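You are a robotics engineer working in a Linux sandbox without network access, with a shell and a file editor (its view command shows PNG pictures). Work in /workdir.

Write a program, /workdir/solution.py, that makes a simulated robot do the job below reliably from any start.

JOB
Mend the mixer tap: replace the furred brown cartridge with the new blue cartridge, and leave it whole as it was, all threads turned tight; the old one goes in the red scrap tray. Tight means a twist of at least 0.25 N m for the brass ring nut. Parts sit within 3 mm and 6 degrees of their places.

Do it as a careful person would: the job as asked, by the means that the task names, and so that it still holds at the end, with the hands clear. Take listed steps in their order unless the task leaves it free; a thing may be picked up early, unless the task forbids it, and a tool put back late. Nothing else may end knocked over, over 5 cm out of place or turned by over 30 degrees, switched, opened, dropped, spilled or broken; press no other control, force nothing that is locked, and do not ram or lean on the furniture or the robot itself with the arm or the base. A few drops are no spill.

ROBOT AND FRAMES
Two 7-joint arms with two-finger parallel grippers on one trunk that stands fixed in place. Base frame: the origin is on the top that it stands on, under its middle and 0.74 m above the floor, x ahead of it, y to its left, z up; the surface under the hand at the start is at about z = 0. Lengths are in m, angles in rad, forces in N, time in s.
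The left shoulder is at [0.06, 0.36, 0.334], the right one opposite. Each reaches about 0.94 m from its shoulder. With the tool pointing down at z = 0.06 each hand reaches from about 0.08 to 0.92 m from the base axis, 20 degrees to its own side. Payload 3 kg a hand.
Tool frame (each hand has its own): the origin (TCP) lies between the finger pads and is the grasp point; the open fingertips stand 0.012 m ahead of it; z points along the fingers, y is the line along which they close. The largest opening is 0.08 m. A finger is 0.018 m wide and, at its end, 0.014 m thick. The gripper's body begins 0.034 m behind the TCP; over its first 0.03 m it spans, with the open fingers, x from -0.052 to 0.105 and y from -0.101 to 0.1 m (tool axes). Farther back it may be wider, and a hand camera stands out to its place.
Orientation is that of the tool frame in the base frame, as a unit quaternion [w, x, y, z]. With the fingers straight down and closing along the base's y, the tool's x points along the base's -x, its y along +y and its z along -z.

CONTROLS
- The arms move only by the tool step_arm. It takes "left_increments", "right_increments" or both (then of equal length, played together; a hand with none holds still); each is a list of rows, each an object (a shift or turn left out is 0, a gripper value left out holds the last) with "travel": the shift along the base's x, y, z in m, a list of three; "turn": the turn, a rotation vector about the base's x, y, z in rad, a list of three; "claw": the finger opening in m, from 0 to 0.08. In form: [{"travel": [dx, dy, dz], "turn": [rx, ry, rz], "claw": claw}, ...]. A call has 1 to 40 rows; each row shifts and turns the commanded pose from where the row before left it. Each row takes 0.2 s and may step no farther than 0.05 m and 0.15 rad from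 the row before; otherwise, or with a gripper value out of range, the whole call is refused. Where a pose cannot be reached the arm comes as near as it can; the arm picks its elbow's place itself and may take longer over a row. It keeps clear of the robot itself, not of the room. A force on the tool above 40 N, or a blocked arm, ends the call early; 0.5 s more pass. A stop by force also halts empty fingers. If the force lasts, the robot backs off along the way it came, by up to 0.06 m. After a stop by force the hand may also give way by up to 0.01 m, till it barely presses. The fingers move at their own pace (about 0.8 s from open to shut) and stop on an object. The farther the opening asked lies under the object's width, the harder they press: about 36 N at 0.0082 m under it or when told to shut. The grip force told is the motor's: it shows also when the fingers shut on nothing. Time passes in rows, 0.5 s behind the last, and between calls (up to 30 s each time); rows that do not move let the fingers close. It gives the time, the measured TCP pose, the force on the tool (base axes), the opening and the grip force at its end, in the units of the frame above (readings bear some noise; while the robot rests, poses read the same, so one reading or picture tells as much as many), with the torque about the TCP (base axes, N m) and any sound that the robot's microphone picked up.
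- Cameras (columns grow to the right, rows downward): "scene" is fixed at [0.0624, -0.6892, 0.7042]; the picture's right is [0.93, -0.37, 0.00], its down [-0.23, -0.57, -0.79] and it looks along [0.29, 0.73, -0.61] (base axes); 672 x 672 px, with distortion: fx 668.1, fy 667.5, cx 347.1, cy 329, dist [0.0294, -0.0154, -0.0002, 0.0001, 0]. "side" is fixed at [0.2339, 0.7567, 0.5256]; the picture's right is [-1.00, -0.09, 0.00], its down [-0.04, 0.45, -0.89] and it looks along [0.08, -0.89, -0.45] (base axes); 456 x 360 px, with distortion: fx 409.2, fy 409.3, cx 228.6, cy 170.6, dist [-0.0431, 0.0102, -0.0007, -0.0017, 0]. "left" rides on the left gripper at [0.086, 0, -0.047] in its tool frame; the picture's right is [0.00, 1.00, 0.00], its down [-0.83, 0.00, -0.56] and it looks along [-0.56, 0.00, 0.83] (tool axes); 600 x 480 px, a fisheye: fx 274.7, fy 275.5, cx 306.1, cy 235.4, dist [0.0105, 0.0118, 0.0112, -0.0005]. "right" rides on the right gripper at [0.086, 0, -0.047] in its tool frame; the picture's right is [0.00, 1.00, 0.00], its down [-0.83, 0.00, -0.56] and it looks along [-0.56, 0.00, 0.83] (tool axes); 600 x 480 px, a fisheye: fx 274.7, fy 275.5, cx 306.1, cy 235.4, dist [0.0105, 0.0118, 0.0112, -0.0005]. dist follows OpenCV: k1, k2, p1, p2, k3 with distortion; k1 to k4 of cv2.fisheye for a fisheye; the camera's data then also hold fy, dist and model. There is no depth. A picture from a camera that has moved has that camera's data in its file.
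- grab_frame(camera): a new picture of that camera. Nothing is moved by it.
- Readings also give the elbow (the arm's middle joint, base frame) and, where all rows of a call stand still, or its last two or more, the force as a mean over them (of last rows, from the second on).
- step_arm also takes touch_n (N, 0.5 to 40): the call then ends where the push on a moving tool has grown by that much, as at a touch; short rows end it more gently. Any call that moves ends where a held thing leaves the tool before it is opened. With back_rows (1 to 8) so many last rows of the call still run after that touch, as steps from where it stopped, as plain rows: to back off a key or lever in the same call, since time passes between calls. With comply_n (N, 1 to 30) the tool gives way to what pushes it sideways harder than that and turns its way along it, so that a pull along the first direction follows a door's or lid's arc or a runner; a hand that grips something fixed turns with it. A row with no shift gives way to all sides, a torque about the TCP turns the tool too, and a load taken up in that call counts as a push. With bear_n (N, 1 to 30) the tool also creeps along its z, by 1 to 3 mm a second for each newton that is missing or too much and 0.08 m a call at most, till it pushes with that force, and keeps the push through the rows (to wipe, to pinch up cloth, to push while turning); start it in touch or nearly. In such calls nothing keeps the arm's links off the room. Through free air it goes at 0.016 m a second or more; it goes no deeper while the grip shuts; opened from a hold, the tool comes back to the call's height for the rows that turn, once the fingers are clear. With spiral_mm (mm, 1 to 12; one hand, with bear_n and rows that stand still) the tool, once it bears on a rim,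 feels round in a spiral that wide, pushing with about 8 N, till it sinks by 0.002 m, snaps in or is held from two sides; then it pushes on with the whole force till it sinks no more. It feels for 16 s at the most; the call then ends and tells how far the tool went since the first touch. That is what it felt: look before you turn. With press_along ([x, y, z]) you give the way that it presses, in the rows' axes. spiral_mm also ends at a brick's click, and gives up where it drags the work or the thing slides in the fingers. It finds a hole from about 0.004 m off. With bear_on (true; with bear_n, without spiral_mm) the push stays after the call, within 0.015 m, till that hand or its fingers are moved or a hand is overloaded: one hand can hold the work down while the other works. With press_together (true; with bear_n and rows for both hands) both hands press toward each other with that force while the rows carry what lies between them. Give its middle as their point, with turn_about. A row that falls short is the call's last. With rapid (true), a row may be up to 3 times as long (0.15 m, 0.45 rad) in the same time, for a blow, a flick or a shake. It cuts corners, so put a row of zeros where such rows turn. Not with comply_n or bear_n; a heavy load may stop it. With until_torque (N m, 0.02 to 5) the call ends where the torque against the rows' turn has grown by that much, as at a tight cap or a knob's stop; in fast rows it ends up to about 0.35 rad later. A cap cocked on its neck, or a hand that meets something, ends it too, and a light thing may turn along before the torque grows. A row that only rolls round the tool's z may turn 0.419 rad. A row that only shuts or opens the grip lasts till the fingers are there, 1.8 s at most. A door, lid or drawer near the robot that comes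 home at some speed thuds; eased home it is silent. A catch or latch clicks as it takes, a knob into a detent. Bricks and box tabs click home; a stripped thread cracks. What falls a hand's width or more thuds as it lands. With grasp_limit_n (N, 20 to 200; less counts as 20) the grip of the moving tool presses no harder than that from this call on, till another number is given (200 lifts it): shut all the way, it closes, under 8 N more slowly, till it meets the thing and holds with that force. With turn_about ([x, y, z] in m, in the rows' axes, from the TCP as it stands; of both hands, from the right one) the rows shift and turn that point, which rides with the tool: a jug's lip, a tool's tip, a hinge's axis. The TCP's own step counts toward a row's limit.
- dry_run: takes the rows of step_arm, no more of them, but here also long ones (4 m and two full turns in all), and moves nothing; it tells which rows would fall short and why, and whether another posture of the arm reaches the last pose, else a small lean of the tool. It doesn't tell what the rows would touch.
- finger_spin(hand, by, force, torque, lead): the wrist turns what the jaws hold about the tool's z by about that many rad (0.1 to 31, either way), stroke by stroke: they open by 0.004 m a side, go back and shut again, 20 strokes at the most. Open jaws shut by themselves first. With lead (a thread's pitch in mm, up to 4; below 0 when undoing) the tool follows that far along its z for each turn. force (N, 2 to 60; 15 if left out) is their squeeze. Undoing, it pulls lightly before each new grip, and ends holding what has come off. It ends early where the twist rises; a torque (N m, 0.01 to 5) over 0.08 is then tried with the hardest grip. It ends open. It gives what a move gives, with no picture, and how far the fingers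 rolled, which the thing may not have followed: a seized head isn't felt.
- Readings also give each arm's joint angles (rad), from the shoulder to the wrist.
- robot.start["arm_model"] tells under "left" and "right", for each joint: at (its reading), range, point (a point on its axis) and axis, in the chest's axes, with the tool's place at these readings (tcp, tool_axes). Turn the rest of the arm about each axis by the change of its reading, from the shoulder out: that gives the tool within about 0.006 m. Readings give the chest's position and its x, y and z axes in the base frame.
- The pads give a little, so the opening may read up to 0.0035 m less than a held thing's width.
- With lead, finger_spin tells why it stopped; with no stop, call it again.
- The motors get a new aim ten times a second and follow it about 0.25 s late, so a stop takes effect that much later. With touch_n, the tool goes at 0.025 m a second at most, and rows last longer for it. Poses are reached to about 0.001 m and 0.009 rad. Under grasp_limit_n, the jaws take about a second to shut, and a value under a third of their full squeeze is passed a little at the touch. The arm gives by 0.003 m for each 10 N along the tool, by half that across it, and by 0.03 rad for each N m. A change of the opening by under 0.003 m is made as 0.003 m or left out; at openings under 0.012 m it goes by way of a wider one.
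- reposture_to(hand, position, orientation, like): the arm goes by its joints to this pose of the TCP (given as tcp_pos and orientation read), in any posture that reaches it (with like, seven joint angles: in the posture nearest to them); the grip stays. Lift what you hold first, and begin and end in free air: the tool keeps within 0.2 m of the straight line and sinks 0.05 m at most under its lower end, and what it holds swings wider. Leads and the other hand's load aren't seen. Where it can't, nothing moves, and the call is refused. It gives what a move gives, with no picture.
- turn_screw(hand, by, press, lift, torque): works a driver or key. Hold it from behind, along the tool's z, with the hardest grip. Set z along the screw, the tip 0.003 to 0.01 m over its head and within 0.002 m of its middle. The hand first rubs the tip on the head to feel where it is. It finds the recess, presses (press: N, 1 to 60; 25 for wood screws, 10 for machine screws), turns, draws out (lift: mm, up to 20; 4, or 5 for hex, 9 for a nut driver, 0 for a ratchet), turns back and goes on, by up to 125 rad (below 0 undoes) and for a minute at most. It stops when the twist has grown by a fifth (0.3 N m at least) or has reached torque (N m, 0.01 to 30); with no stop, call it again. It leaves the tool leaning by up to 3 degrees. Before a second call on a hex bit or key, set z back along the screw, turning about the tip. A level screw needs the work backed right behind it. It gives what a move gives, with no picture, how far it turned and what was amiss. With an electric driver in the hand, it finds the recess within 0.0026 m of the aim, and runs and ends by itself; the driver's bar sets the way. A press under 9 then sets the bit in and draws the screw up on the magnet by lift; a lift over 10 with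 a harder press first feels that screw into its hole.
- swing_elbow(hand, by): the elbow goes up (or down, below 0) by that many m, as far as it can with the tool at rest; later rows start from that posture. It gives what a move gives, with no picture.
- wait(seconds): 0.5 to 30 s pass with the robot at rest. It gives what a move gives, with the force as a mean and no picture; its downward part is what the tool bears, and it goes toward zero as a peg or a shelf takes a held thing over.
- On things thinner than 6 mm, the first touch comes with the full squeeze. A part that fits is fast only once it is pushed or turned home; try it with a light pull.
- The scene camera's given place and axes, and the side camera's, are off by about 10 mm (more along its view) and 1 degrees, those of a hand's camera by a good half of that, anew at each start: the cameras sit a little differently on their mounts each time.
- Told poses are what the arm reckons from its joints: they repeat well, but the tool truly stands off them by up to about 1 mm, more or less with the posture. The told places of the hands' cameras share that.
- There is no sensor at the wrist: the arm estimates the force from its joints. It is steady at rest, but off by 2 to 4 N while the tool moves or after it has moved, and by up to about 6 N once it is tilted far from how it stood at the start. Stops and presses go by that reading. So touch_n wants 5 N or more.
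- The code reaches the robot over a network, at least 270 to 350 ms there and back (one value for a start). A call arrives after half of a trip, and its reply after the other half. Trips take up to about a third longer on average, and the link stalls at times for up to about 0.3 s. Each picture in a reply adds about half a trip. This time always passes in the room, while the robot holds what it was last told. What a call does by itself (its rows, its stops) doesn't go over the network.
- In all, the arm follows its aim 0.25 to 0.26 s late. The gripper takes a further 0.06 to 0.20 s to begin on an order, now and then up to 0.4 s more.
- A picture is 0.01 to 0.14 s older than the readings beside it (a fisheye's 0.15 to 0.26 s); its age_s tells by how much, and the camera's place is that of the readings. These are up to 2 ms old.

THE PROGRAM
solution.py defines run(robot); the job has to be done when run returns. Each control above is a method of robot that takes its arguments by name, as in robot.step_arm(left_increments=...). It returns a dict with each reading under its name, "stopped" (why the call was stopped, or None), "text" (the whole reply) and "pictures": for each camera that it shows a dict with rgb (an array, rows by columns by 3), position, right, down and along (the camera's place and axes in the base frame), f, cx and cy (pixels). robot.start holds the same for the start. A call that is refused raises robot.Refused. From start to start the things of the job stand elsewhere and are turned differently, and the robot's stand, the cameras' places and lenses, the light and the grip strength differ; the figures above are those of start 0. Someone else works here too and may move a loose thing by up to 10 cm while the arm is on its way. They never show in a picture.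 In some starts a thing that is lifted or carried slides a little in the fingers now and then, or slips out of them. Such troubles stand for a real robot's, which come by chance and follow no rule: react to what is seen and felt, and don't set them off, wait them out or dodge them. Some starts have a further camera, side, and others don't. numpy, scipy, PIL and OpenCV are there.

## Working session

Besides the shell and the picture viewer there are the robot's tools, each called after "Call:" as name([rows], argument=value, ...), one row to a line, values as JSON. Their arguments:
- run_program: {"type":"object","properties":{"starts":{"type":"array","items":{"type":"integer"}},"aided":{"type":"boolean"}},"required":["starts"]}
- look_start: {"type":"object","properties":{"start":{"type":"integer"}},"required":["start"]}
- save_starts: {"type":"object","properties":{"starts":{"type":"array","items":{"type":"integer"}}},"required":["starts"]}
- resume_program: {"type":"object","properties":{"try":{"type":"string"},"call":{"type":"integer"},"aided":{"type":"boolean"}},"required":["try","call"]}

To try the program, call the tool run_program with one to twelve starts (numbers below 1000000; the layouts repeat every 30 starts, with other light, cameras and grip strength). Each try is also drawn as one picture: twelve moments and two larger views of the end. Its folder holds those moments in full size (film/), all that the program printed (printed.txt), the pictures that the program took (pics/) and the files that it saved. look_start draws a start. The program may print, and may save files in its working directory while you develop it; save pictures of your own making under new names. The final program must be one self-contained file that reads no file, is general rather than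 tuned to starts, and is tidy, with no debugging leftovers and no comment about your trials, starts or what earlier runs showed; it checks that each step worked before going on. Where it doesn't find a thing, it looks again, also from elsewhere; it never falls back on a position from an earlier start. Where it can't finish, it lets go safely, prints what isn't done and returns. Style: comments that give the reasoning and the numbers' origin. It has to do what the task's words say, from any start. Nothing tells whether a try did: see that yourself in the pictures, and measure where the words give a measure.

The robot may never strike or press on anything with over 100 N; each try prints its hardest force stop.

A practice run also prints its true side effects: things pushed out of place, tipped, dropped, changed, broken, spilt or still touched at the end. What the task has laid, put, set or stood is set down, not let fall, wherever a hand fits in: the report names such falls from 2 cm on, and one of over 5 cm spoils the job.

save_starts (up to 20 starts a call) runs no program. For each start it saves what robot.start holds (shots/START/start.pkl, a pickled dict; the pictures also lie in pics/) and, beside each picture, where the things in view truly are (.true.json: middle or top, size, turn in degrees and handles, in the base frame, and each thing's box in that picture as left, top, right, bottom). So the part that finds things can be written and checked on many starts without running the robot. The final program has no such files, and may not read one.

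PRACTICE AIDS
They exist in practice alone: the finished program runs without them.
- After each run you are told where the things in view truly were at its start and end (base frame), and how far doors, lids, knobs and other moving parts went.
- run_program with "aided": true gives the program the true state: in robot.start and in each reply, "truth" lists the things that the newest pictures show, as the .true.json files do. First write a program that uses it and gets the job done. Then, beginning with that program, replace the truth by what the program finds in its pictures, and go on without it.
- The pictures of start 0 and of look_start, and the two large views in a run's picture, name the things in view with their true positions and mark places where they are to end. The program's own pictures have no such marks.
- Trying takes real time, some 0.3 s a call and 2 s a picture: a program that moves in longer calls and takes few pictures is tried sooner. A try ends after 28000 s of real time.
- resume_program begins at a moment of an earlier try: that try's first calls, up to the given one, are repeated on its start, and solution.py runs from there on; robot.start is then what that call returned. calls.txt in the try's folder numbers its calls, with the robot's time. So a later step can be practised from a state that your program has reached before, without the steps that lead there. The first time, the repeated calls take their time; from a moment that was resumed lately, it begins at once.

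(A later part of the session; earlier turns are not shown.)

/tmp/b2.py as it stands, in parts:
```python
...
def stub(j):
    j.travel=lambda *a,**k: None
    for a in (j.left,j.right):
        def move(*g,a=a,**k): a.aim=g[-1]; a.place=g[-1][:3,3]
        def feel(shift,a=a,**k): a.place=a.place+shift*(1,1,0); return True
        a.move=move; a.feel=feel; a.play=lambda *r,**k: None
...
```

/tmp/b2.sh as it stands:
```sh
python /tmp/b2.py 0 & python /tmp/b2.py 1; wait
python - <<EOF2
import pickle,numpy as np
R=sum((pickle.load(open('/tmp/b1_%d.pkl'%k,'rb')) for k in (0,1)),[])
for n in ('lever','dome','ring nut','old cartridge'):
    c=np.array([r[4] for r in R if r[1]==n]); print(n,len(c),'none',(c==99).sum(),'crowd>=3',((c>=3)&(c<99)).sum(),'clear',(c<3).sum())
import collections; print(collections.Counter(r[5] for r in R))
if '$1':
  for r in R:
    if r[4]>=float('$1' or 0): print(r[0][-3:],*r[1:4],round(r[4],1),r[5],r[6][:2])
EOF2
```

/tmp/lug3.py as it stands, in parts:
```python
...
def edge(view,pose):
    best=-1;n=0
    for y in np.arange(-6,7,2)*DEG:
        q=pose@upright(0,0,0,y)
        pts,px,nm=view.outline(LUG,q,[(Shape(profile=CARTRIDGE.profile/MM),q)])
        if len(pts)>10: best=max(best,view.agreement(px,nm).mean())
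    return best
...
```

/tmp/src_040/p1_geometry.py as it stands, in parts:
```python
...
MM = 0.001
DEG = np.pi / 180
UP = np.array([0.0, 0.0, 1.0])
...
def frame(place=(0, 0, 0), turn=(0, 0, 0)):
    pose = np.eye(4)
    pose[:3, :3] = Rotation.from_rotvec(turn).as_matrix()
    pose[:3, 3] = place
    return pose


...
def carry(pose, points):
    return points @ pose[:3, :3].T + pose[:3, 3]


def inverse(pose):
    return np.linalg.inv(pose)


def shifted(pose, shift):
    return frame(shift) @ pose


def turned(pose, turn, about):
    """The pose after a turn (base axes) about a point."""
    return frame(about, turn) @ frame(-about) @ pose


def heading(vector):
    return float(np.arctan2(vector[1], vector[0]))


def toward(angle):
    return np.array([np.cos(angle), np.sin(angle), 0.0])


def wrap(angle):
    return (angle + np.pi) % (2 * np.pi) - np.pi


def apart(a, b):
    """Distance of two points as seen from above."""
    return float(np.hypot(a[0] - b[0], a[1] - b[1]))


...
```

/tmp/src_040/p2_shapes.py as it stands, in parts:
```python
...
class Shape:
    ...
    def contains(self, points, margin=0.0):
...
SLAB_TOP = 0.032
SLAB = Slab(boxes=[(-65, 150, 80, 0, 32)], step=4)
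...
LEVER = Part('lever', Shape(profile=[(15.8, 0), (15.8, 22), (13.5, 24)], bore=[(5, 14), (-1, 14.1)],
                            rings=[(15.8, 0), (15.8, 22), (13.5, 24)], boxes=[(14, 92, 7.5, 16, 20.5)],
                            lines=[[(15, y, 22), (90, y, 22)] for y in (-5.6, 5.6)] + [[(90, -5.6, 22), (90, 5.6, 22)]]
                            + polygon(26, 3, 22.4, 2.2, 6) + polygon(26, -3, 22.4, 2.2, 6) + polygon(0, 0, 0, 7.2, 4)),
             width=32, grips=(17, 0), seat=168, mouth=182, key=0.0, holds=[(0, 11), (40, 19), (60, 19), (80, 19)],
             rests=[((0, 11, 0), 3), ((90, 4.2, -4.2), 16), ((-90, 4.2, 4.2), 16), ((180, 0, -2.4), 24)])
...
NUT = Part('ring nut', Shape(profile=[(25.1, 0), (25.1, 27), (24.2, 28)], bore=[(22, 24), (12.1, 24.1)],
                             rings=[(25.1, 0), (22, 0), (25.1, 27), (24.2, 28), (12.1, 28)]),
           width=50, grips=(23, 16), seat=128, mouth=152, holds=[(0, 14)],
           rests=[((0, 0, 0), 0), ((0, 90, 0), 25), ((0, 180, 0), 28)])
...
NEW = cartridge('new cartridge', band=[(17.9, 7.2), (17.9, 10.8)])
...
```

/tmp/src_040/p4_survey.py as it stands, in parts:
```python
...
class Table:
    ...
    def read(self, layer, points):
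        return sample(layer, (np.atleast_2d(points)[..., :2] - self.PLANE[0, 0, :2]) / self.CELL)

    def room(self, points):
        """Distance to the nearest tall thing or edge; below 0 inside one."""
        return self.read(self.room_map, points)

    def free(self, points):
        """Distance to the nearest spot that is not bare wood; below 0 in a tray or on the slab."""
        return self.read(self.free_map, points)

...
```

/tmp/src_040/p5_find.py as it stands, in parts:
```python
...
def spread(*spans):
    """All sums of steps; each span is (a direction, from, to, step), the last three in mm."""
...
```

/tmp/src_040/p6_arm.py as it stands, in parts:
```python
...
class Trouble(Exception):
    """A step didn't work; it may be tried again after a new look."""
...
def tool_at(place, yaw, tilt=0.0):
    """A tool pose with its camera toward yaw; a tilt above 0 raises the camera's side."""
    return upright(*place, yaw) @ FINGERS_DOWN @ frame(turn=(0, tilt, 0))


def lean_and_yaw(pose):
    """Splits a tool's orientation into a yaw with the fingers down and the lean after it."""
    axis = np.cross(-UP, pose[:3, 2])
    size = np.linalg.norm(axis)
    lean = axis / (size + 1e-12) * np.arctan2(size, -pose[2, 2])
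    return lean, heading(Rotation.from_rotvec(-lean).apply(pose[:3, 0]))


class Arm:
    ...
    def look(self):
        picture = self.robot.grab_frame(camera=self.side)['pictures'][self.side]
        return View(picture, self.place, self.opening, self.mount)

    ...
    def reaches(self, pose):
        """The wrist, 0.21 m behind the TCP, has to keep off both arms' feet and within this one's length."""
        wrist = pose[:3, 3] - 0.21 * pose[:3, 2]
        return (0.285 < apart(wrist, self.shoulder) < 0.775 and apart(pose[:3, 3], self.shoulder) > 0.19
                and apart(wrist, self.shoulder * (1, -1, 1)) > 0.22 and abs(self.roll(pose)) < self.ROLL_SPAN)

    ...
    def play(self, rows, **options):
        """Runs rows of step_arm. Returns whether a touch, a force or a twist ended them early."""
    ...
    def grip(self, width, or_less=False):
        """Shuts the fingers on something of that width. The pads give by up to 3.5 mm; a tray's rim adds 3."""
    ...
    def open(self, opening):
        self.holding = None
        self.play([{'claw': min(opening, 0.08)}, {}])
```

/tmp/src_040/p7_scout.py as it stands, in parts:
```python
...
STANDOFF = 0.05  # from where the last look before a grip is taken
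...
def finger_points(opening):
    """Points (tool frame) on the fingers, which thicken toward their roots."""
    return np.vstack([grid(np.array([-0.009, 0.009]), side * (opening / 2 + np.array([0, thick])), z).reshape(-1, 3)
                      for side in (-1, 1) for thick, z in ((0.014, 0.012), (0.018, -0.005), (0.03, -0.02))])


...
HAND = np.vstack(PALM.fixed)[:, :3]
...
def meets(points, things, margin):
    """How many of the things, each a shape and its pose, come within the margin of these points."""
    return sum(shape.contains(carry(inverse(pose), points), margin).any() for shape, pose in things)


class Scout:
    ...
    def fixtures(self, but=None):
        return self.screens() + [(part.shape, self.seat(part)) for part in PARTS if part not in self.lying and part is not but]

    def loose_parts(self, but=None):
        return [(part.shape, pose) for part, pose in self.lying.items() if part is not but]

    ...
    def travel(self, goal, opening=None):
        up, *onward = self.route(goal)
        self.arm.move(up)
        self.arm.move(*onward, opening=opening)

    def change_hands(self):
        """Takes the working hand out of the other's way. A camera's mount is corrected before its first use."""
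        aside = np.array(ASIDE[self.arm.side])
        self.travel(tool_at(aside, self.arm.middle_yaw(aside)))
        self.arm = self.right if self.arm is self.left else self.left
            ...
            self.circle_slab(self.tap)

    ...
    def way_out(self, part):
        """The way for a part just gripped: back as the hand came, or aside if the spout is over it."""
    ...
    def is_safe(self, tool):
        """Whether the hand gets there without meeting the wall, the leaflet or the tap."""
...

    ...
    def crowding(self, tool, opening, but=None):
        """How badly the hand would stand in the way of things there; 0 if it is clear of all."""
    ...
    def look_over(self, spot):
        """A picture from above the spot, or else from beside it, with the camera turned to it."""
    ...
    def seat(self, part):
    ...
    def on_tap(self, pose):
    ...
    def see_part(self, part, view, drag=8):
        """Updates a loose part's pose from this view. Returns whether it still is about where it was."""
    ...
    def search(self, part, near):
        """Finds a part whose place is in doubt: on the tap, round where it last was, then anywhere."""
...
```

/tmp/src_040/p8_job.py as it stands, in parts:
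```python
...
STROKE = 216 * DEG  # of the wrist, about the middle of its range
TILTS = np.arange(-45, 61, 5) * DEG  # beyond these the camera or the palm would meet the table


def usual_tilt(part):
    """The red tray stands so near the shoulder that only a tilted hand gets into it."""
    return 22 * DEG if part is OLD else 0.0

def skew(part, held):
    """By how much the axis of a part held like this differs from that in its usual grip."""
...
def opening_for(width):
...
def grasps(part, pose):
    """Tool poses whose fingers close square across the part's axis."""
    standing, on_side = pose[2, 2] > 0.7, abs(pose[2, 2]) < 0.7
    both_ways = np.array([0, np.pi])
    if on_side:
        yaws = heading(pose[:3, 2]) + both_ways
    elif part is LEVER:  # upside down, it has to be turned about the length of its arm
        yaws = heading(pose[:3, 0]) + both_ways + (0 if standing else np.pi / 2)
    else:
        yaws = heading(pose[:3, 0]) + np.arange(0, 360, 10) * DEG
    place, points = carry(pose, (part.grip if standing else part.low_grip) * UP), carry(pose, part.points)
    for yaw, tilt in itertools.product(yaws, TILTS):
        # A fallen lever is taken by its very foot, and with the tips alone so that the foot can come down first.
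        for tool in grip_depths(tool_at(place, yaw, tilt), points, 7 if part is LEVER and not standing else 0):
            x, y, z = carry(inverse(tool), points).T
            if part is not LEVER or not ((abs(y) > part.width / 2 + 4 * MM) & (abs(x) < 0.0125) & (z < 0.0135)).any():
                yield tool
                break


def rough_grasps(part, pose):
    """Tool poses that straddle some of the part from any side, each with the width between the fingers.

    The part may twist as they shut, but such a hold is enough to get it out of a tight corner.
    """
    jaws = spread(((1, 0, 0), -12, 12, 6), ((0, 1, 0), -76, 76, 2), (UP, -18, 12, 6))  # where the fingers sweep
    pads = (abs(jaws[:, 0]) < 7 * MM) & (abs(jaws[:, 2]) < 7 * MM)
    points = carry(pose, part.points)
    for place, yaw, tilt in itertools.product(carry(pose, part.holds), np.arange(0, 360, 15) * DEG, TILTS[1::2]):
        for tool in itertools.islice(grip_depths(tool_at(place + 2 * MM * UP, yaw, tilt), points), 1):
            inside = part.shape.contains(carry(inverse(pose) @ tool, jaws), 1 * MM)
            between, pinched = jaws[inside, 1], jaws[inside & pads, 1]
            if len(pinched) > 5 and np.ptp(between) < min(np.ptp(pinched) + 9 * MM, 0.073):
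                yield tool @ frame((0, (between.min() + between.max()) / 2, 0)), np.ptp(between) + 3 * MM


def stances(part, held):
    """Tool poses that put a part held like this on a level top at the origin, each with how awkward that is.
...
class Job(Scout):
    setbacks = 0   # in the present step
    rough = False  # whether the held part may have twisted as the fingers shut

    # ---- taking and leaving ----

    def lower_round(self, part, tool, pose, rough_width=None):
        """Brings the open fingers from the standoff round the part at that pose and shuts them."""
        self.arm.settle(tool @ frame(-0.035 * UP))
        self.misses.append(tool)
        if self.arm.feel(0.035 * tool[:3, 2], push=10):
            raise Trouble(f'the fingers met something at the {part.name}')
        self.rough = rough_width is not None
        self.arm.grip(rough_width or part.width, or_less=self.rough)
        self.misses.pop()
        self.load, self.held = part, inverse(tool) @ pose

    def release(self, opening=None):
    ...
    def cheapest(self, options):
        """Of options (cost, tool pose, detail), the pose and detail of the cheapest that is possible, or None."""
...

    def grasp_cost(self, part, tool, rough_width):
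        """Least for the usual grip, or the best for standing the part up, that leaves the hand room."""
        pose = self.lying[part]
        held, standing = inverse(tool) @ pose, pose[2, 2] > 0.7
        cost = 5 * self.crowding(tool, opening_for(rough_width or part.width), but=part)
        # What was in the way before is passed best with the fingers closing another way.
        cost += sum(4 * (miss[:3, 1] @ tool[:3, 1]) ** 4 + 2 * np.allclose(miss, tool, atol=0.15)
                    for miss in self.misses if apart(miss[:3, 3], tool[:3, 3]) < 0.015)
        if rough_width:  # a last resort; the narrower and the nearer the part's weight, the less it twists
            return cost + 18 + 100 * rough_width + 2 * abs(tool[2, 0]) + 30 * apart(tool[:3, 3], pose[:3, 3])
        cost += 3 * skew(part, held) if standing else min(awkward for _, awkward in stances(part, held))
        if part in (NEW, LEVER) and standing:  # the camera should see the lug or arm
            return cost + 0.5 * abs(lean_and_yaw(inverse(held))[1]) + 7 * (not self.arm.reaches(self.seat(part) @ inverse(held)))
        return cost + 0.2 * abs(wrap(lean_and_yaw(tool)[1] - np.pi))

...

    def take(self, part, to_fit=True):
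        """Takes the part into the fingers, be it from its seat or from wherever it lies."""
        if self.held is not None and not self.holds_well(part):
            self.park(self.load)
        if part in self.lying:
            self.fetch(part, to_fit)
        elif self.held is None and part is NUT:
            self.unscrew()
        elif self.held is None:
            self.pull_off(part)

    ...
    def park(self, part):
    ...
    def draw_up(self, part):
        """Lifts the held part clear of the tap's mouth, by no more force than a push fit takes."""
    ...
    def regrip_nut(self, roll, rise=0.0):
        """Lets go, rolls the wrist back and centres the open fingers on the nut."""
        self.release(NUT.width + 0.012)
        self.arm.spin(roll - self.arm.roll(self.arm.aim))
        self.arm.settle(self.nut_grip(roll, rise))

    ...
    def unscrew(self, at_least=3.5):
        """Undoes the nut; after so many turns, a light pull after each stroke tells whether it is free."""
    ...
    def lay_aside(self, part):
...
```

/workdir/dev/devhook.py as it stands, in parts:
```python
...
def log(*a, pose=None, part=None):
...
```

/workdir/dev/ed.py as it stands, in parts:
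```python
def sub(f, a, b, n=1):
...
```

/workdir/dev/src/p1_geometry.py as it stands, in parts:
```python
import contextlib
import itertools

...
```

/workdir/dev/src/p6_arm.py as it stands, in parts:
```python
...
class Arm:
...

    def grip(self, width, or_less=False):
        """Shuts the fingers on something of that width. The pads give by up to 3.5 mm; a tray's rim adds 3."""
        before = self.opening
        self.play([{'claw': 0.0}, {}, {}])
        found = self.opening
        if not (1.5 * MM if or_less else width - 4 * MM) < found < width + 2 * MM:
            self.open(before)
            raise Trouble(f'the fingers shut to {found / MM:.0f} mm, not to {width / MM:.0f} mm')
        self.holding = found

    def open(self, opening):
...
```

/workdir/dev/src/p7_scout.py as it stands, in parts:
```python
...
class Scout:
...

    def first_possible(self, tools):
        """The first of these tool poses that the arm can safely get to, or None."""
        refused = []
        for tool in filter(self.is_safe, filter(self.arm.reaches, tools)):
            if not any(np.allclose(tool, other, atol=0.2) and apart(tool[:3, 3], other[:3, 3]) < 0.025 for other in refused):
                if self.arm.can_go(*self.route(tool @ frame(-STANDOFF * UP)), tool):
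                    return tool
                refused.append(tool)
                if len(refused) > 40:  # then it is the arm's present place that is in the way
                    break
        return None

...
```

```bash
cd /workdir/dev; python - <<'EOF'
from ed import sub
sub('p1', "import contextlib\n", "import collections\nimport contextlib\n")
sub('p6', '''    def grip(self, width, or_less=False):
        """Shuts the fingers on something of that width. The pads give by up to 3.5 mm; a tray's rim adds 3."""
        before = self.opening
        self.play([{'claw': 0.0}, {}, {}])
        found = self.opening
        if not (1.5 * MM if or_less else width - 4 * MM) < found < width + 2 * MM:
            self.open(before)
            raise Trouble(f'the fingers shut to {found / MM:.0f} mm, not to {width / MM:.0f} mm')
        self.holding = found
''', '''    def grip(self, width=None):
        """Shuts the fingers on something, of that width if given. The pads give by up to 3.5 mm; a tray's rim adds 3."""
        before = self.opening
        least, most = (1.5 * MM, before - 4 * MM) if width is None else (width - 4 * MM, width + 2 * MM)
        self.play([{'claw': 0.0}, {}, {}])
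        found = self.opening
        if not least < found < most:
            self.open(before)
            raise Trouble(f'the fingers shut to {found / MM:.0f} mm, which is not the width of the part')
        self.holding = found
''')
sub('p8', '''TILTS = np.arange(-45, 61, 5) * DEG  # beyond these the camera or the palm would meet the table
''', '''TILTS = np.arange(-45, 61, 5) * DEG  # beyond these the camera or the palm would meet the table
SNUG = 0.012        # the least by which the open fingers are wider than what they go round

# A rough grasp is one in which the part may twist as the fingers shut.
Grasp = collections.namedtuple('Grasp', 'tool opening rough')
''')
sub('p8', '''    """Tool poses whose fingers close square across the part's axis."""''', '''    """Grasps whose fingers close square across the part's axis."""''')
sub('p8', '''                yield tool
                break
''', '''                yield from (Grasp(tool, opening, False) for opening in (opening_for(part.width), part.width + SNUG))
                break
''')
sub('p8', '''    """Tool poses that straddle some of the part from any side, each with the width between the fingers.

    The part may twist as they shut, but such a hold is enough to get it out of a tight corner.
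    """
''', '''    """Grasps that straddle some of the part from any side: enough to get it out of a tight corner."""
''')
sub('p8', '''                yield tool @ frame((0, (between.min() + between.max()) / 2, 0)), np.ptp(between) + 3 * MM
''', '''                yield Grasp(tool @ frame((0, (between.min() + between.max()) / 2, 0)), min(np.ptp(between) + SNUG, 0.08), True)


def touches(part, pose):
    """Tool poses with the shut fingertips on top of the part; a tilted hand bears with their edge."""
    column = carry(pose, part.holds[0]) + spread((UP, 0, 60, 0.5))
    top = column[part.shape.contains(carry(inverse(pose), column))][-1]
    return [tool_at(top, yaw, tilt) @ frame((0.009 * np.sign(tilt), 0, -0.012))
            for tilt in sorted(TILTS[::3], key=abs) for yaw in np.arange(0, 360, 10) * DEG]
''')
sub('p8', '''    rough = False  # whether the held part may have twisted as the fingers shut''', '''    rough = False  # whether the part is held in a rough grasp''')
sub('p8', "def lower_round(self, part, tool, pose, rough_width=None):", "def lower_round(self, part, tool, pose, rough=False):")
sub('p8', '''        self.rough = rough_width is not None
        self.arm.grip(rough_width or part.width, or_less=self.rough)
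        self.misses.pop()
        self.load, self.held = part, inverse(tool) @ pose
''', '''        self.arm.grip(None if rough else part.width)
        self.misses.pop()
        self.load, self.held, self.rough = part, inverse(tool) @ pose, rough
''')
s = open('src/p8_job.py').read()
a, b = s.index('    def grasp_cost('), s.index('    def take(self')
new = '''    def grasp_cost(self, part, grasp):
        """Least for the usual grip, or the best for standing the part up, that leaves the hand room."""
        tool, pose = grasp.tool, self.lying[part]
        held, standing = inverse(tool) @ pose, pose[2, 2] > 0.7
        cost = 5 * self.crowding(tool, grasp.opening, but=part)
        # What was in the way before is passed best with the fingers closing another way.
        cost += sum(4 * (miss[:3, 1] @ tool[:3, 1]) ** 4 + 2 * np.allclose(miss, tool, atol=0.15)
                    for miss in self.misses if apart(miss[:3, 3], tool[:3, 3]) < 0.015)
        if grasp.rough:  # a last resort; the narrower and the nearer the part's weight, the less it twists
            return cost + 17 + 100 * grasp.opening + 2 * abs(tool[2, 0]) + 30 * apart(tool[:3, 3], pose[:3, 3])
        cost += 2 * (grasp.opening < opening_for(part.width))
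        cost += 3 * skew(part, held) if standing else min(awkward for _, awkward in stances(part, held))
        if part in (NEW, LEVER) and standing:  # the camera should see the lug or arm
            return cost + 0.5 * abs(lean_and_yaw(inverse(held))[1]) + 7 * (not self.arm.reaches(self.seat(part) @ inverse(held)))
        return cost + 0.2 * abs(wrap(lean_and_yaw(tool)[1] - np.pi))

    def best_grasp(self, part):
        """The best grasp of a loose part, or None if this arm can't get at it."""
        pose = self.lying[part]
        best = self.cheapest((self.grasp_cost(part, grasp), grasp.tool, grasp)
                             for grasp in itertools.chain(grasps(part, pose), rough_grasps(part, pose))
                             if self.fits_in(grasp.tool, grasp.opening))
        return best and best[1]

    def come_up_to(self, part, tool, opening):
        """Goes to the standoff of a tool pose at a loose part. Returns that pose, corrected by a look from there."""
        before = self.lying[part]
        self.travel(tool @ frame(-STANDOFF * UP), opening)
        # On the speckled slab one view may not be enough; by the third setback, searches have confirmed the place.
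        if not self.see_part(part, self.arm.look()) and self.setbacks < 3:
            raise Trouble(f'the {part.name} is no longer where it was')
        pose, middle = self.lying[part], carry(before, part.middle)
        yaw = heading((pose[:3, :3] @ before[:3, :3].T)[:, 0])
        return shifted(turned(tool, yaw * UP, middle), carry(pose, part.middle) - middle)

    def pick_up(self, part, grasp):
        log('grasp', self.arm.side, grasp[1:], 'skew', round(skew(part, inverse(grasp.tool) @ self.lying[part]) / DEG))
        tool = self.come_up_to(part, grasp.tool, grasp.opening)
        self.lower_round(part, tool, self.lying[part], grasp.rough)
        if self.on_tap(self.lying.pop(part)):
            self.draw_up(part)
        else:
            self.arm.move(*self.way_out(part))

    def openness(self, spot):
        """How easy it is to get at a thing there: off the spout, the wall and all rims, and in good reach."""
        x, y, _ = carry(inverse(self.tap), spot)
        return float(min(np.hypot(x - np.clip(x, 0, 0.176), y), 0.15) + min(self.table.room(spot)[0], 0.12)
                     + 2 * np.clip(self.table.free(spot)[0], 0, 0.04)
                     - 2 * max(abs(apart(spot, self.right.shoulder) - 0.5) - 0.18, 0))

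    def slides(self, part):
        """Shifts that take a low part to a more open place without crossing a rim or an edge; the best first."""
        pose = self.lying[part]
        points, middle = carry(pose, part.points), carry(pose, part.middle)
        on_slab = points[:, 2].min() > SLAB_TOP / 2
        if self.on_tap(pose) or np.ptp(points[:, 2]) > 0.06 or not on_slab and self.table.free(middle)[0] < -0.012:
            return []
        rolls = part is not LEVER and abs(pose[2, 2]) < 0.7  # then only a pull along its axis keeps it under the tips
        margin = min(self.table.free(points).min(), 0.008) - 0.005  # the map's cells are 5 mm wide
        things, options = self.fixtures() + self.loose_parts(but=part), []
        for way in heading(pose[:3, 2]) + np.array([0, np.pi]) if rolls else np.arange(0, 360, 15) * DEG:
            for far in np.arange(1, 21) * 0.01:
                shift = far * toward(way)
                borne = (SLAB.contains(carry(inverse(self.tap), (middle + shift) * (1, 1, 0) + SLAB_TOP / 2 * UP), -0.012)
                         if on_slab else self.table.free(points + shift).min() >= margin)
                if not borne or meets(points + shift, things, -2 * MM):
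                    break
                options.append((self.openness(middle + shift) - self.openness(middle) - 0.1 * far, shift))
        return [shift for gain, shift in sorted(options, key=lambda option: -option[0]) if gain > 0.015]

    def drag_out(self, part):
        """Draws a part that can't be gripped into the open, under the shut fingertips. Returns whether there is a way."""
        def is_free(tool):
            return self.fits_in(tool, 0) and self.crowding(tool, 0, but=part) < 3

        starts = list(filter(is_free, touches(part, self.lying[part])))
        for shift in self.slides(part)[:60]:
            tool = self.first_possible(tool for tool in starts
                                       if all(is_free(shifted(tool, share * shift)) for share in (1, 0.5, 0.75, 0.25)))
            if tool is not None:
                log('drag', self.arm.side, shift, 'tilt', round(np.arcsin(tool[2, 0]) / DEG))
                self.arm.move(shifted(self.come_up_to(part, tool, 0.0), 8 * MM * UP))
                self.arm.feel(-0.035 * UP, push=6)
                self.arm.play([{'travel': [0, 0, -2.5 * MM]}])  # about 8 N more, so that the pads don't slide on it
                before = self.arm.place
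                self.arm.feel(shift, push=20)
                self.lying[part] = shifted(self.lying[part], (self.arm.place - before) * (1, 1, 0))
                self.arm.move(shifted(self.arm.aim, 8 * MM * UP), self.arm.aim @ frame(-STANDOFF * UP))
                return True
        return False

    def holds_well(self, part):
        return self.arm is self.right and self.load is part and not self.rough and skew(part, self.held) < 35 * DEG

    def in_the_way(self, part, grasp):
        """A standing part that this grasp of a fallen one would touch, or None."""
        points = carry(grasp.tool, np.vstack([HAND, finger_points(grasp.opening)]))
        return next((other for other, pose in self.lying.items() if self.lying[part][2, 2] < 0.7 < pose[2, 2]
                     and meets(points, [(other.shape, pose)], 4 * MM)), None)

    def get_at(self, part, stuck):
        """A grasp for either arm, the right one first; or None once the part has been dragged to a better place."""
        for arm in (self.right, self.left):
            if self.arm is not arm:
                self.change_hands()
                self.search(part, carry(self.lying[part], part.middle))
            grasp = self.best_grasp(part)
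            if (grasp is None or stuck) and self.drag_out(part):
                return None
            if grasp is not None:
                return grasp
        raise Trouble(f'the {part.name} is out of reach')

    def fetch(self, part, to_fit):
        """Stands a fallen part up, a quarter turn at a time. One that is to be fitted ends in its usual grip."""
        parked = False
        for turns in range(10):
            if self.arm is self.left:
                self.change_hands()
            middle = carry(self.lying[part], part.middle)
            if self.setbacks or turns or not self.see_part(part, self.look_over(middle)):
                self.search(part, middle)
            pose = self.lying[part]
            standing = pose[2, 2] > 0.7
            if parked and standing and not to_fit:
                return
            if part is NUT and self.on_tap(pose) and pose[2, 3] < NUT.seat + 0.008:
                del self.lying[NUT]
                return self.unscrew(at_least=0)
            failed = sum(apart(miss[:3, 3], pose[:3, 3]) < 0.06 for miss in self.misses)
            grasp = self.get_at(part, stuck=failed > 1 and not turns)
            if grasp is None:
                continue
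            neighbour = self.in_the_way(part, grasp)
            if neighbour is not None:
                self.lay_aside(neighbour)
                continue
            self.pick_up(part, grasp)
            if standing and self.holds_well(part):
                return
            self.park(part)
            parked = True
        raise Trouble(f'the {part.name} does not stand up')

'''
open('src/p8_job.py', 'w').write(s[:a] + new + s[b:])
sub('p8', "self.release(NUT.width + 0.012)", "self.release(NUT.width + SNUG)")
sub('p7', '''    def first_possible(self, tools):''', '''    def fits_in(self, tool, opening):
        """Whether the hand gets there, and its fingers don't land on the slab or the tap."""
        return (self.arm.reaches(tool) and self.is_safe(tool)
                and (self.on_tap(tool) or not meets(carry(tool, finger_points(opening)), self.fixtures(), -2 * MM)))

    def first_possible(self, tools):''')
EOF
cat build.sh h.py /tmp/b1.py; grep -n "rough\|lower_round\|best_grasp\|pick_up" d8.py d9.py devhook.py
```

```text
#!/bin/sh
cd /workdir/dev; cat src/p*.py devhook.py $1 > ../solution.py; python -c "import ast;ast.parse(open('../solution.py').read())"
"""dev helpers: load the sources and saved pictures"""
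import pickle, glob, sys, os
SRC = os.path.dirname(os.path.abspath(__file__)) + '/src/'
for f in sorted(glob.glob(SRC + 'p*.py')): exec(compile(open(f).read(), f, 'exec'))
np.set_printoptions(suppress=True, linewidth=200, precision=4)
def load(f, mount, hand='right'):
    d = pickle.load(open(f, 'rb'))
    hand = d.get('hand', hand)
    v = View(d['pic'], d[hand + '_tcp_pos'], d[hand + '_width'], mount)
    v.truth = {t['name']: t for t in d['truth'] or []}; v.name = os.path.basename(f)[:-4]; v.d = d
    return v
def draw(v, items, scale=4, pad=15, box=None, text=''):
    px = [v.outline(*it)[1] for it in items]
    allp = np.vstack(px)
    if box is None:
        c = (allp.min(0) + allp.max(0)) / 2; r = (allp.max(0) - allp.min(0)).max() / 2 + pad
    else: c, r = np.array(box[:2]), box[2]
    S = scale if scale > 20 else 600
    k = S / (2 * r)
    M = np.array([[k, 0, S / 2 - k * c[0]], [0, k, S / 2 - k * c[1]]])
    im = cv2.warpAffine(np.clip(v.rgb * min(2.5, 110 / v.rgb.mean()), 0, 255).astype(np.uint8)[:, :, ::-1], M, (S, S), flags=cv2.INTER_CUBIC)
    for p, col in zip(px, [(0, 255, 0), (255, 255, 0), (255, 0, 255), (0, 255, 255)] * 3):
        for q in p @ M[:, :2].T + M[:, 2]: cv2.circle(im, tuple(np.round(q * 4).astype(int)), 5, col, -1, cv2.LINE_AA, 2)
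    cv2.putText(im, v.name + ' ' + text, (3, 14), 0, 0.5, (0, 255, 255), 1)
    return im
def sheet(ims, cols=3, out='/tmp/a.png'):
    h = max(i.shape[0] for i in ims); w = max(i.shape[1] for i in ims)
    M = np.zeros((-(-len(ims) // cols) * h, cols * w, 3), np.uint8)
    for k, im in enumerate(ims): M[k // cols * h:k // cols * h + im.shape[0], k % cols * w:k % cols * w + im.shape[1]] = im
    cv2.imwrite(out, M)
def log(*a): print('  #', *a)
TN = {LEVER: 'chrome lever', DOME: 'chrome dome', NUT: 'brass ring nut', OLD: 'furred brown cartridge', NEW: 'blue cartridge'}
def ld(f):
    if not f.startswith('/'): f = sorted(glob.glob('/workdir/runs/' + f + '*.pkl'))[0]
    m = pickle.load(open(f, 'rb'))['mount']
    if int(f.split('/')[-2][:3]) <= 18: m[:3] += CAMERA[:3, :3].T @ (0, 0, -0.002)
    v = load(f, m); v.name = f.split('/')[-2].replace('start', '') + ' ' + v.name[:3]; v.file = f
    return v
def true_pose(v, part):
    t = v.truth.get(TN[part])
    if t is None: return None
    c = np.array(t['centre']); yaw = t['yaw'] * DEG
    if part in (NEW, OLD):
        yaw -= np.pi / 2
        return upright(*(c - 0.0017 * toward(yaw))[:2], c[2] - 0.035, yaw)
    if part is LEVER:
        R = upright(0, 0, 0, yaw) @ frame(turn=(0, t['tilt'] * DEG, 0))
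        return frame(c - R[:3, :3] @ np.array([0.038, 0, 0.012])) @ R
    return upright(*c[:2], c[2] - t['size'][2] / 2, yaw)
def crop(v, shape, pose, S=600, pad=15):
    allp = v.outline(shape, pose)[1]
    c = (allp.min(0) + allp.max(0)) / 2; r = (allp.max(0) - allp.min(0)).max() / 2 + pad
    k = S / (2 * r); M = np.array([[k, 0, S / 2 - k * c[0]], [0, k, S / 2 - k * c[1]]])
    return cv2.warpAffine(np.clip(v.rgb * min(2.5, 110 / v.rgb.mean()), 0, 255).astype(np.uint8)[:, :, ::-1], M, (S, S), flags=cv2.INTER_CUBIC)
"""offline benchmark: random resting poses near the tap; is there a safe grip?"""
exec(open('/tmp/mk.py').read())
import h, time, collections
h.log=lambda *a,**k: None
RUNS=['033_start%d'%k for k in (92,95,96,98,100,101,103)]+['032_start74']
def samples(j,run,rng,n):
    out=[]
    tr=next(t for t in (ld(run+'/%03d'%k).truth.get('mixer tap leaflet') for k in range(13)) if t); L=upright(*tr['centre'][:2],0,tr['yaw']*DEG+np.pi/2)
    for part in (LEVER,DOME,NUT,OLD):
        k=0
        while k<n:
            r=min(rng.gamma(2.5,0.055),0.45); p=j.tap[:3,3]*(1,1,0)+r*toward(rng.uniform(0,7))+(0,-0.04,0)
            rest=part.rests[rng.integers(len(part.rests))] if part is not OLD else part.rests[1]
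            pose=upright(0,0,0,rng.uniform(0,7))@rest; pose=shifted(pose,p-carry(pose,part.middle)*(1,1,0))
            pts=carry(pose,part.points); on=SLAB.contains(carry(inverse(j.tap),pts*(1,1,0)+0.01*UP))
            if on.all() or on.mean()>0.8: pose=shifted(pose,SLAB_TOP*UP); pts=carry(pose,part.points)
            elif on.any(): continue
            else:
                f=j.table.free(pts)
                if f.min()<0 and f.max()>-0.008: continue
            if BODY.contains(carry(inverse(j.tap),pts)).any(): continue
            q=carry(inverse(L),pts)
            if ((abs(q[:,1])<0.21)&(q[:,0]>-0.097)).any(): continue
            if pts[:,0].max()>j.table.wall or p[0]<0 or min(np.hypot(p[0],p[1]),np.hypot(p[0]-0.03,abs(p[1])-0.36)-0.03)<0.085: continue
            out.append((part,pose)); k+=1
    return out
if __name__=='__main__':
    res=[]; t0=time.time()
    for run in RUNS[int(sys.argv[1])::2]:
        j=fake(run); rng=np.random.default_rng(int(run[-2:]))
        for part,pose in samples(j,run,rng,12):
            order=[LEVER,DOME,NUT,OLD]
            j.lying={p:upright(0.5,-0.5,0,0) for p in order[:order.index(part)]+[NEW]}; j.lying[part]=pose
            j.arm=j.right; g=j.best_grasp(part); note=''
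            if g is None: j.arm=j.left; g=j.best_grasp(part); note='L'
            if g is None: c=99; w=0
            else:
                tool,w=g; c=j.crowding(tool,opening_for(w or part.width),part); note+='r'*bool(w)
                j.arm.aim=tool; j.held=inverse(tool)@pose; j.arm.holding=w or part.width; del j.lying[part]
                t1=time.time(); end=j.way_out(part)[-1]; t1=time.time()-t1
                if not np.allclose(end,tool@frame(-STANDOFF*UP)): note+='a'
                elif t1>0.1: note+='!'
                if note:
                    try: j.placing(part,j.parking())
                    except Trouble: note+='P'
                w=note
            res.append((run,part.name,carry(pose,part.middle).round(3),round(np.arccos(np.clip(pose[2,2],-1,1))/DEG),c,w,carry(inverse(j.tap),carry(pose,part.middle)).round(3),pose))
    pickle.dump(res,open('/tmp/b1_%s.pkl'%sys.argv[1],'wb')); print('time',time.time()-t0)
```

```bash
cd /workdir/dev; sed -i 's/^    j.travel=lambda \*a,\*\*k: None/    j.travel=lambda *a,**k: None; j.come_up_to=lambda part,tool,opening: tool/' /tmp/b2.py; time sh /tmp/b2.sh 99
```

```text
time 192.37486958503723 4.099443435668945
time 195.17680311203003 4.875998258590698
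lever 96 none 8 crowd>=3 4 clear 84
dome 96 none 3 crowd>=3 0 clear 93
ring nut 96 none 8 crowd>=3 5 clear 83
old cartridge 96 none 7 crowd>=3 2 clear 87
Counter({'g': 226, 'rg': 104, 'X': 23, 'Lg': 7, 'Dg': 7, 'Drg': 4, 'Lrg': 4, 'DLg': 2, 'DX': 2, 'dLrg': 1, 'DDX': 1, 'dg': 1, 'dLg': 1, 'DDLrg': 1})
t92 lever [0.322 0.096 0.044] 90 99 X [0.032 0.011]
t96 lever [ 0.239 -0.113  0.043] 178 99 X [ 0.087 -0.025]
t96 lever [ 0.196 -0.257  0.012] 90 99 X [ 0.238 -0.032]
t96 lever [ 0.31  -0.074  0.04 ] 11 99 X [0.032 0.034]
t96 ring nut [ 0.271 -0.089  0.046] 180 99 X [ 0.057 -0.   ]
100 lever [ 0.181 -0.041  0.043] 178 99 X [ 0.1  -0.05]
100 ring nut [ 0.204 -0.052  0.046] 180 99 X [ 0.092 -0.026]
100 ring nut [ 0.225 -0.031  0.046] 0 99 X [ 0.062 -0.026]
100 old cartridge [0.182 0.035 0.019] 90 99 DDX [ 0.046 -0.103]
103 ring nut [ 0.223 -0.056  0.014] 0 99 X [ 0.177 -0.031]
t95 lever [0.336 0.051 0.044] 90 99 X [0.034 0.052]
t95 dome [0.093 0.028 0.023] 0 99 X [ 0.127 -0.173]
t95 dome [0.093 0.032 0.028] 90 99 X [ 0.123 -0.174]
t95 ring nut [0.276 0.012 0.046] 180 99 X [0.089 0.006]
t95 old cartridge [0.362 0.112 0.051] 90 99 DX [-0.032  0.06 ]
t95 old cartridge [ 0.105 -0.003  0.019] 90 99 X [ 0.153 -0.153]
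t95 old cartridge [0.305 0.031 0.051] 90 99 X [0.062 0.028]
t95 old cartridge [0.281 0.037 0.051] 90 99 X [0.063 0.003]
101 lever [ 0.471 -0.014  0.043] 178 99 X [0.037 0.044]
101 ring nut [ 0.441 -0.058  0.046] 180 99 X [0.082 0.015]
101 old cartridge [ 0.445 -0.025  0.051] 90 99 X [0.049 0.019]
t74 lever [0.205 0.043 0.04 ] 11 99 DX [ 0.082 -0.023]
t74 dome [0.098 0.02  0.023] 0 99 X [ 0.123 -0.124]
t74 ring nut [0.231 0.008 0.046] 0 99 X [0.112 0.009]
t74 ring nut [0.226 0.052 0.046] 180 99 X [ 0.069 -0.005]
t74 old cartridge [0.178 0.011 0.051] 90 99 X [ 0.118 -0.044]
real	3m15.805s
user	6m25.350s
sys	0m0.650s
```

```bash
cd /workdir/dev; sh build.sh d5.py; cp -r src /tmp/src_042
```

```text
(no output)
```

Call:
run_program(starts=[156,96,104,105], aided=true)

```text
start 156: the program ran to its end; ended at 602 s after 365 calls; force stops 0; side effects: none; picture: runs/042_start156/film.png
truly, at the start (base frame, m): spare mixer tap middle [0.271, -0.087, 0.069], turned -104.0 degrees; blue cartridge middle [0.246, 0.125, 0.039], turned -90.0 degrees; chrome dome middle [0.284, -0.034, 0.143], turned -104.0 degrees; chrome lever middle [0.275, -0.071, 0.18], turned -104.0 degrees; tap scrap top [0.317, -0.309, 0.004], turned -93.0 degrees; mixer tap leaflet middle [0.517, 0.1, 0.133], turned -87.0 degrees; red scrap tray middle [0.317, -0.309, 0.013], turned -93.0 degrees
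truly, at the end (base frame, m): spare mixer tap middle [0.271, -0.087, 0.069], turned -104.0 degrees; blue cartridge middle [0.283, -0.034, 0.147], turned -104.0 degrees; chrome dome middle [0.284, -0.034, 0.143], turned -80.0 degrees; chrome lever middle [0.275, -0.071, 0.18], turned -104.0 degrees; furred brown cartridge middle [0.319, -0.311, 0.039], turned 30.0 degrees; tap scrap top [0.317, -0.309, 0.004], turned -93.0 degrees; red scrap tray middle [0.317, -0.309, 0.013], turned -93.0 degrees
The tap is mended.

start 96: the program ran to its end; ended at 917 s after 512 calls; force stops 0; side effects: none; picture: runs/042_start96/film.png
truly, at the start (base frame, m): spare mixer tap middle [0.271, -0.087, 0.069], turned -104.0 degrees; blue cartridge middle [0.246, 0.125, 0.039], turned -90.0 degrees; chrome dome middle [0.284, -0.034, 0.143], turned -104.0 degrees; chrome lever middle [0.275, -0.071, 0.18], turned -104.0 degrees; tap scrap top [0.317, -0.309, 0.004], turned -93.0 degrees; mixer tap leaflet middle [0.517, 0.1, 0.133], turned -87.0 degrees; red scrap tray middle [0.317, -0.309, 0.013], turned -93.0 degrees
truly, at the end (base frame, m): spare mixer tap middle [0.271, -0.087, 0.069], turned -104.0 degrees; blue cartridge middle [0.283, -0.035, 0.147], turned -104.0 degrees; chrome dome middle [0.284, -0.034, 0.143], turned 4.0 degrees; chrome lever middle [0.275, -0.071, 0.18], turned -104.0 degrees; furred brown cartridge middle [0.319, -0.309, 0.039], turned 31.0 degrees; tap scrap top [0.317, -0.309, 0.004], turned -93.0 degrees; red scrap tray middle [0.317, -0.309, 0.013], turned -93.0 degrees
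Setback: the part slipped out of the fingers.
Setback: the hand met something on its way.
Setback: the part slipped out of the fingers.
The tap is mended.

start 104: the program ran to its end; ended at 1103 s after 613 calls; force stops 0; side effects: none; picture: runs/042_start104/film.png
truly, at the start (base frame, m): spare mixer tap middle [0.232, 0.066, 0.069], turned -100.0 degrees; blue cartridge middle [0.296, 0.275, 0.039], turned -90.0 degrees; chrome dome middle [0.242, 0.12, 0.143], turned -100.0 degrees; chrome lever middle [0.235, 0.083, 0.18], turned -100.0 degrees; tap scrap top [0.302, -0.202, 0.004], turned -83.0 degrees; mixer tap leaflet middle [0.556, 0.226, 0.133], turned -97.0 degrees; white spares tray middle [0.298, 0.275, 0.007], turned -90.0 degrees
truly, at the end (base frame, m): spare mixer tap middle [0.232, 0.066, 0.069], turned -100.0 degrees; blue cartridge middle [0.24, 0.12, 0.147], turned -100.0 degrees; chrome dome middle [0.242, 0.12, 0.143], turned -73.0 degrees; chrome lever middle [0.235, 0.083, 0.18], turned -100.0 degrees; furred brown cartridge middle [0.303, -0.205, 0.039], turned 31.0 degrees; tap scrap top [0.302, -0.202, 0.004], turned -83.0 degrees; red scrap tray middle [0.302, -0.202, 0.013], turned -83.0 degrees; folded teal t-shirt middle [0.133, 0.821, 0.03], turned -89.0 degrees; folded teal t-shirt middle [0.139, 0.826, 0.01], turned -91.0 degrees
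Setback: the part slipped out of the fingers.
Setback: the part slipped out of the fingers.
The tap is mended.

start 105: the program ran to its end; ended at 606 s after 364 calls; force stops 0; side effects: none; picture: runs/042_start105/film.png
truly, at the start (base frame, m): spare mixer tap middle [0.319, -0.11, 0.069], turned -123.0 degrees; blue cartridge middle [0.296, 0.125, 0.039], turned -90.0 degrees; chrome dome middle [0.349, -0.064, 0.143], turned -123.0 degrees; chrome lever middle [0.328, -0.096, 0.18], turned -123.0 degrees; tap scrap top [0.31, -0.406, 0.004], turned -92.0 degrees; mixer tap leaflet middle [0.58, 0.057, 0.133], turned -89.0 degrees; white spares tray middle [0.298, 0.125, 0.007], turned -90.0 degrees
truly, at the end (base frame, m): spare mixer tap middle [0.319, -0.11, 0.069], turned -123.0 degrees; blue cartridge middle [0.348, -0.063, 0.147], turned -122.0 degrees; chrome dome middle [0.349, -0.064, 0.143], turned -90.0 degrees; chrome lever middle [0.328, -0.096, 0.18], turned -123.0 degrees; furred brown cartridge middle [0.311, -0.407, 0.039], turned 31.0 degrees; tap scrap top [0.31, -0.406, 0.004], turned -92.0 degrees; red scrap tray middle [0.31, -0.406, 0.013], turned -92.0 degrees
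The tap is mended.
```

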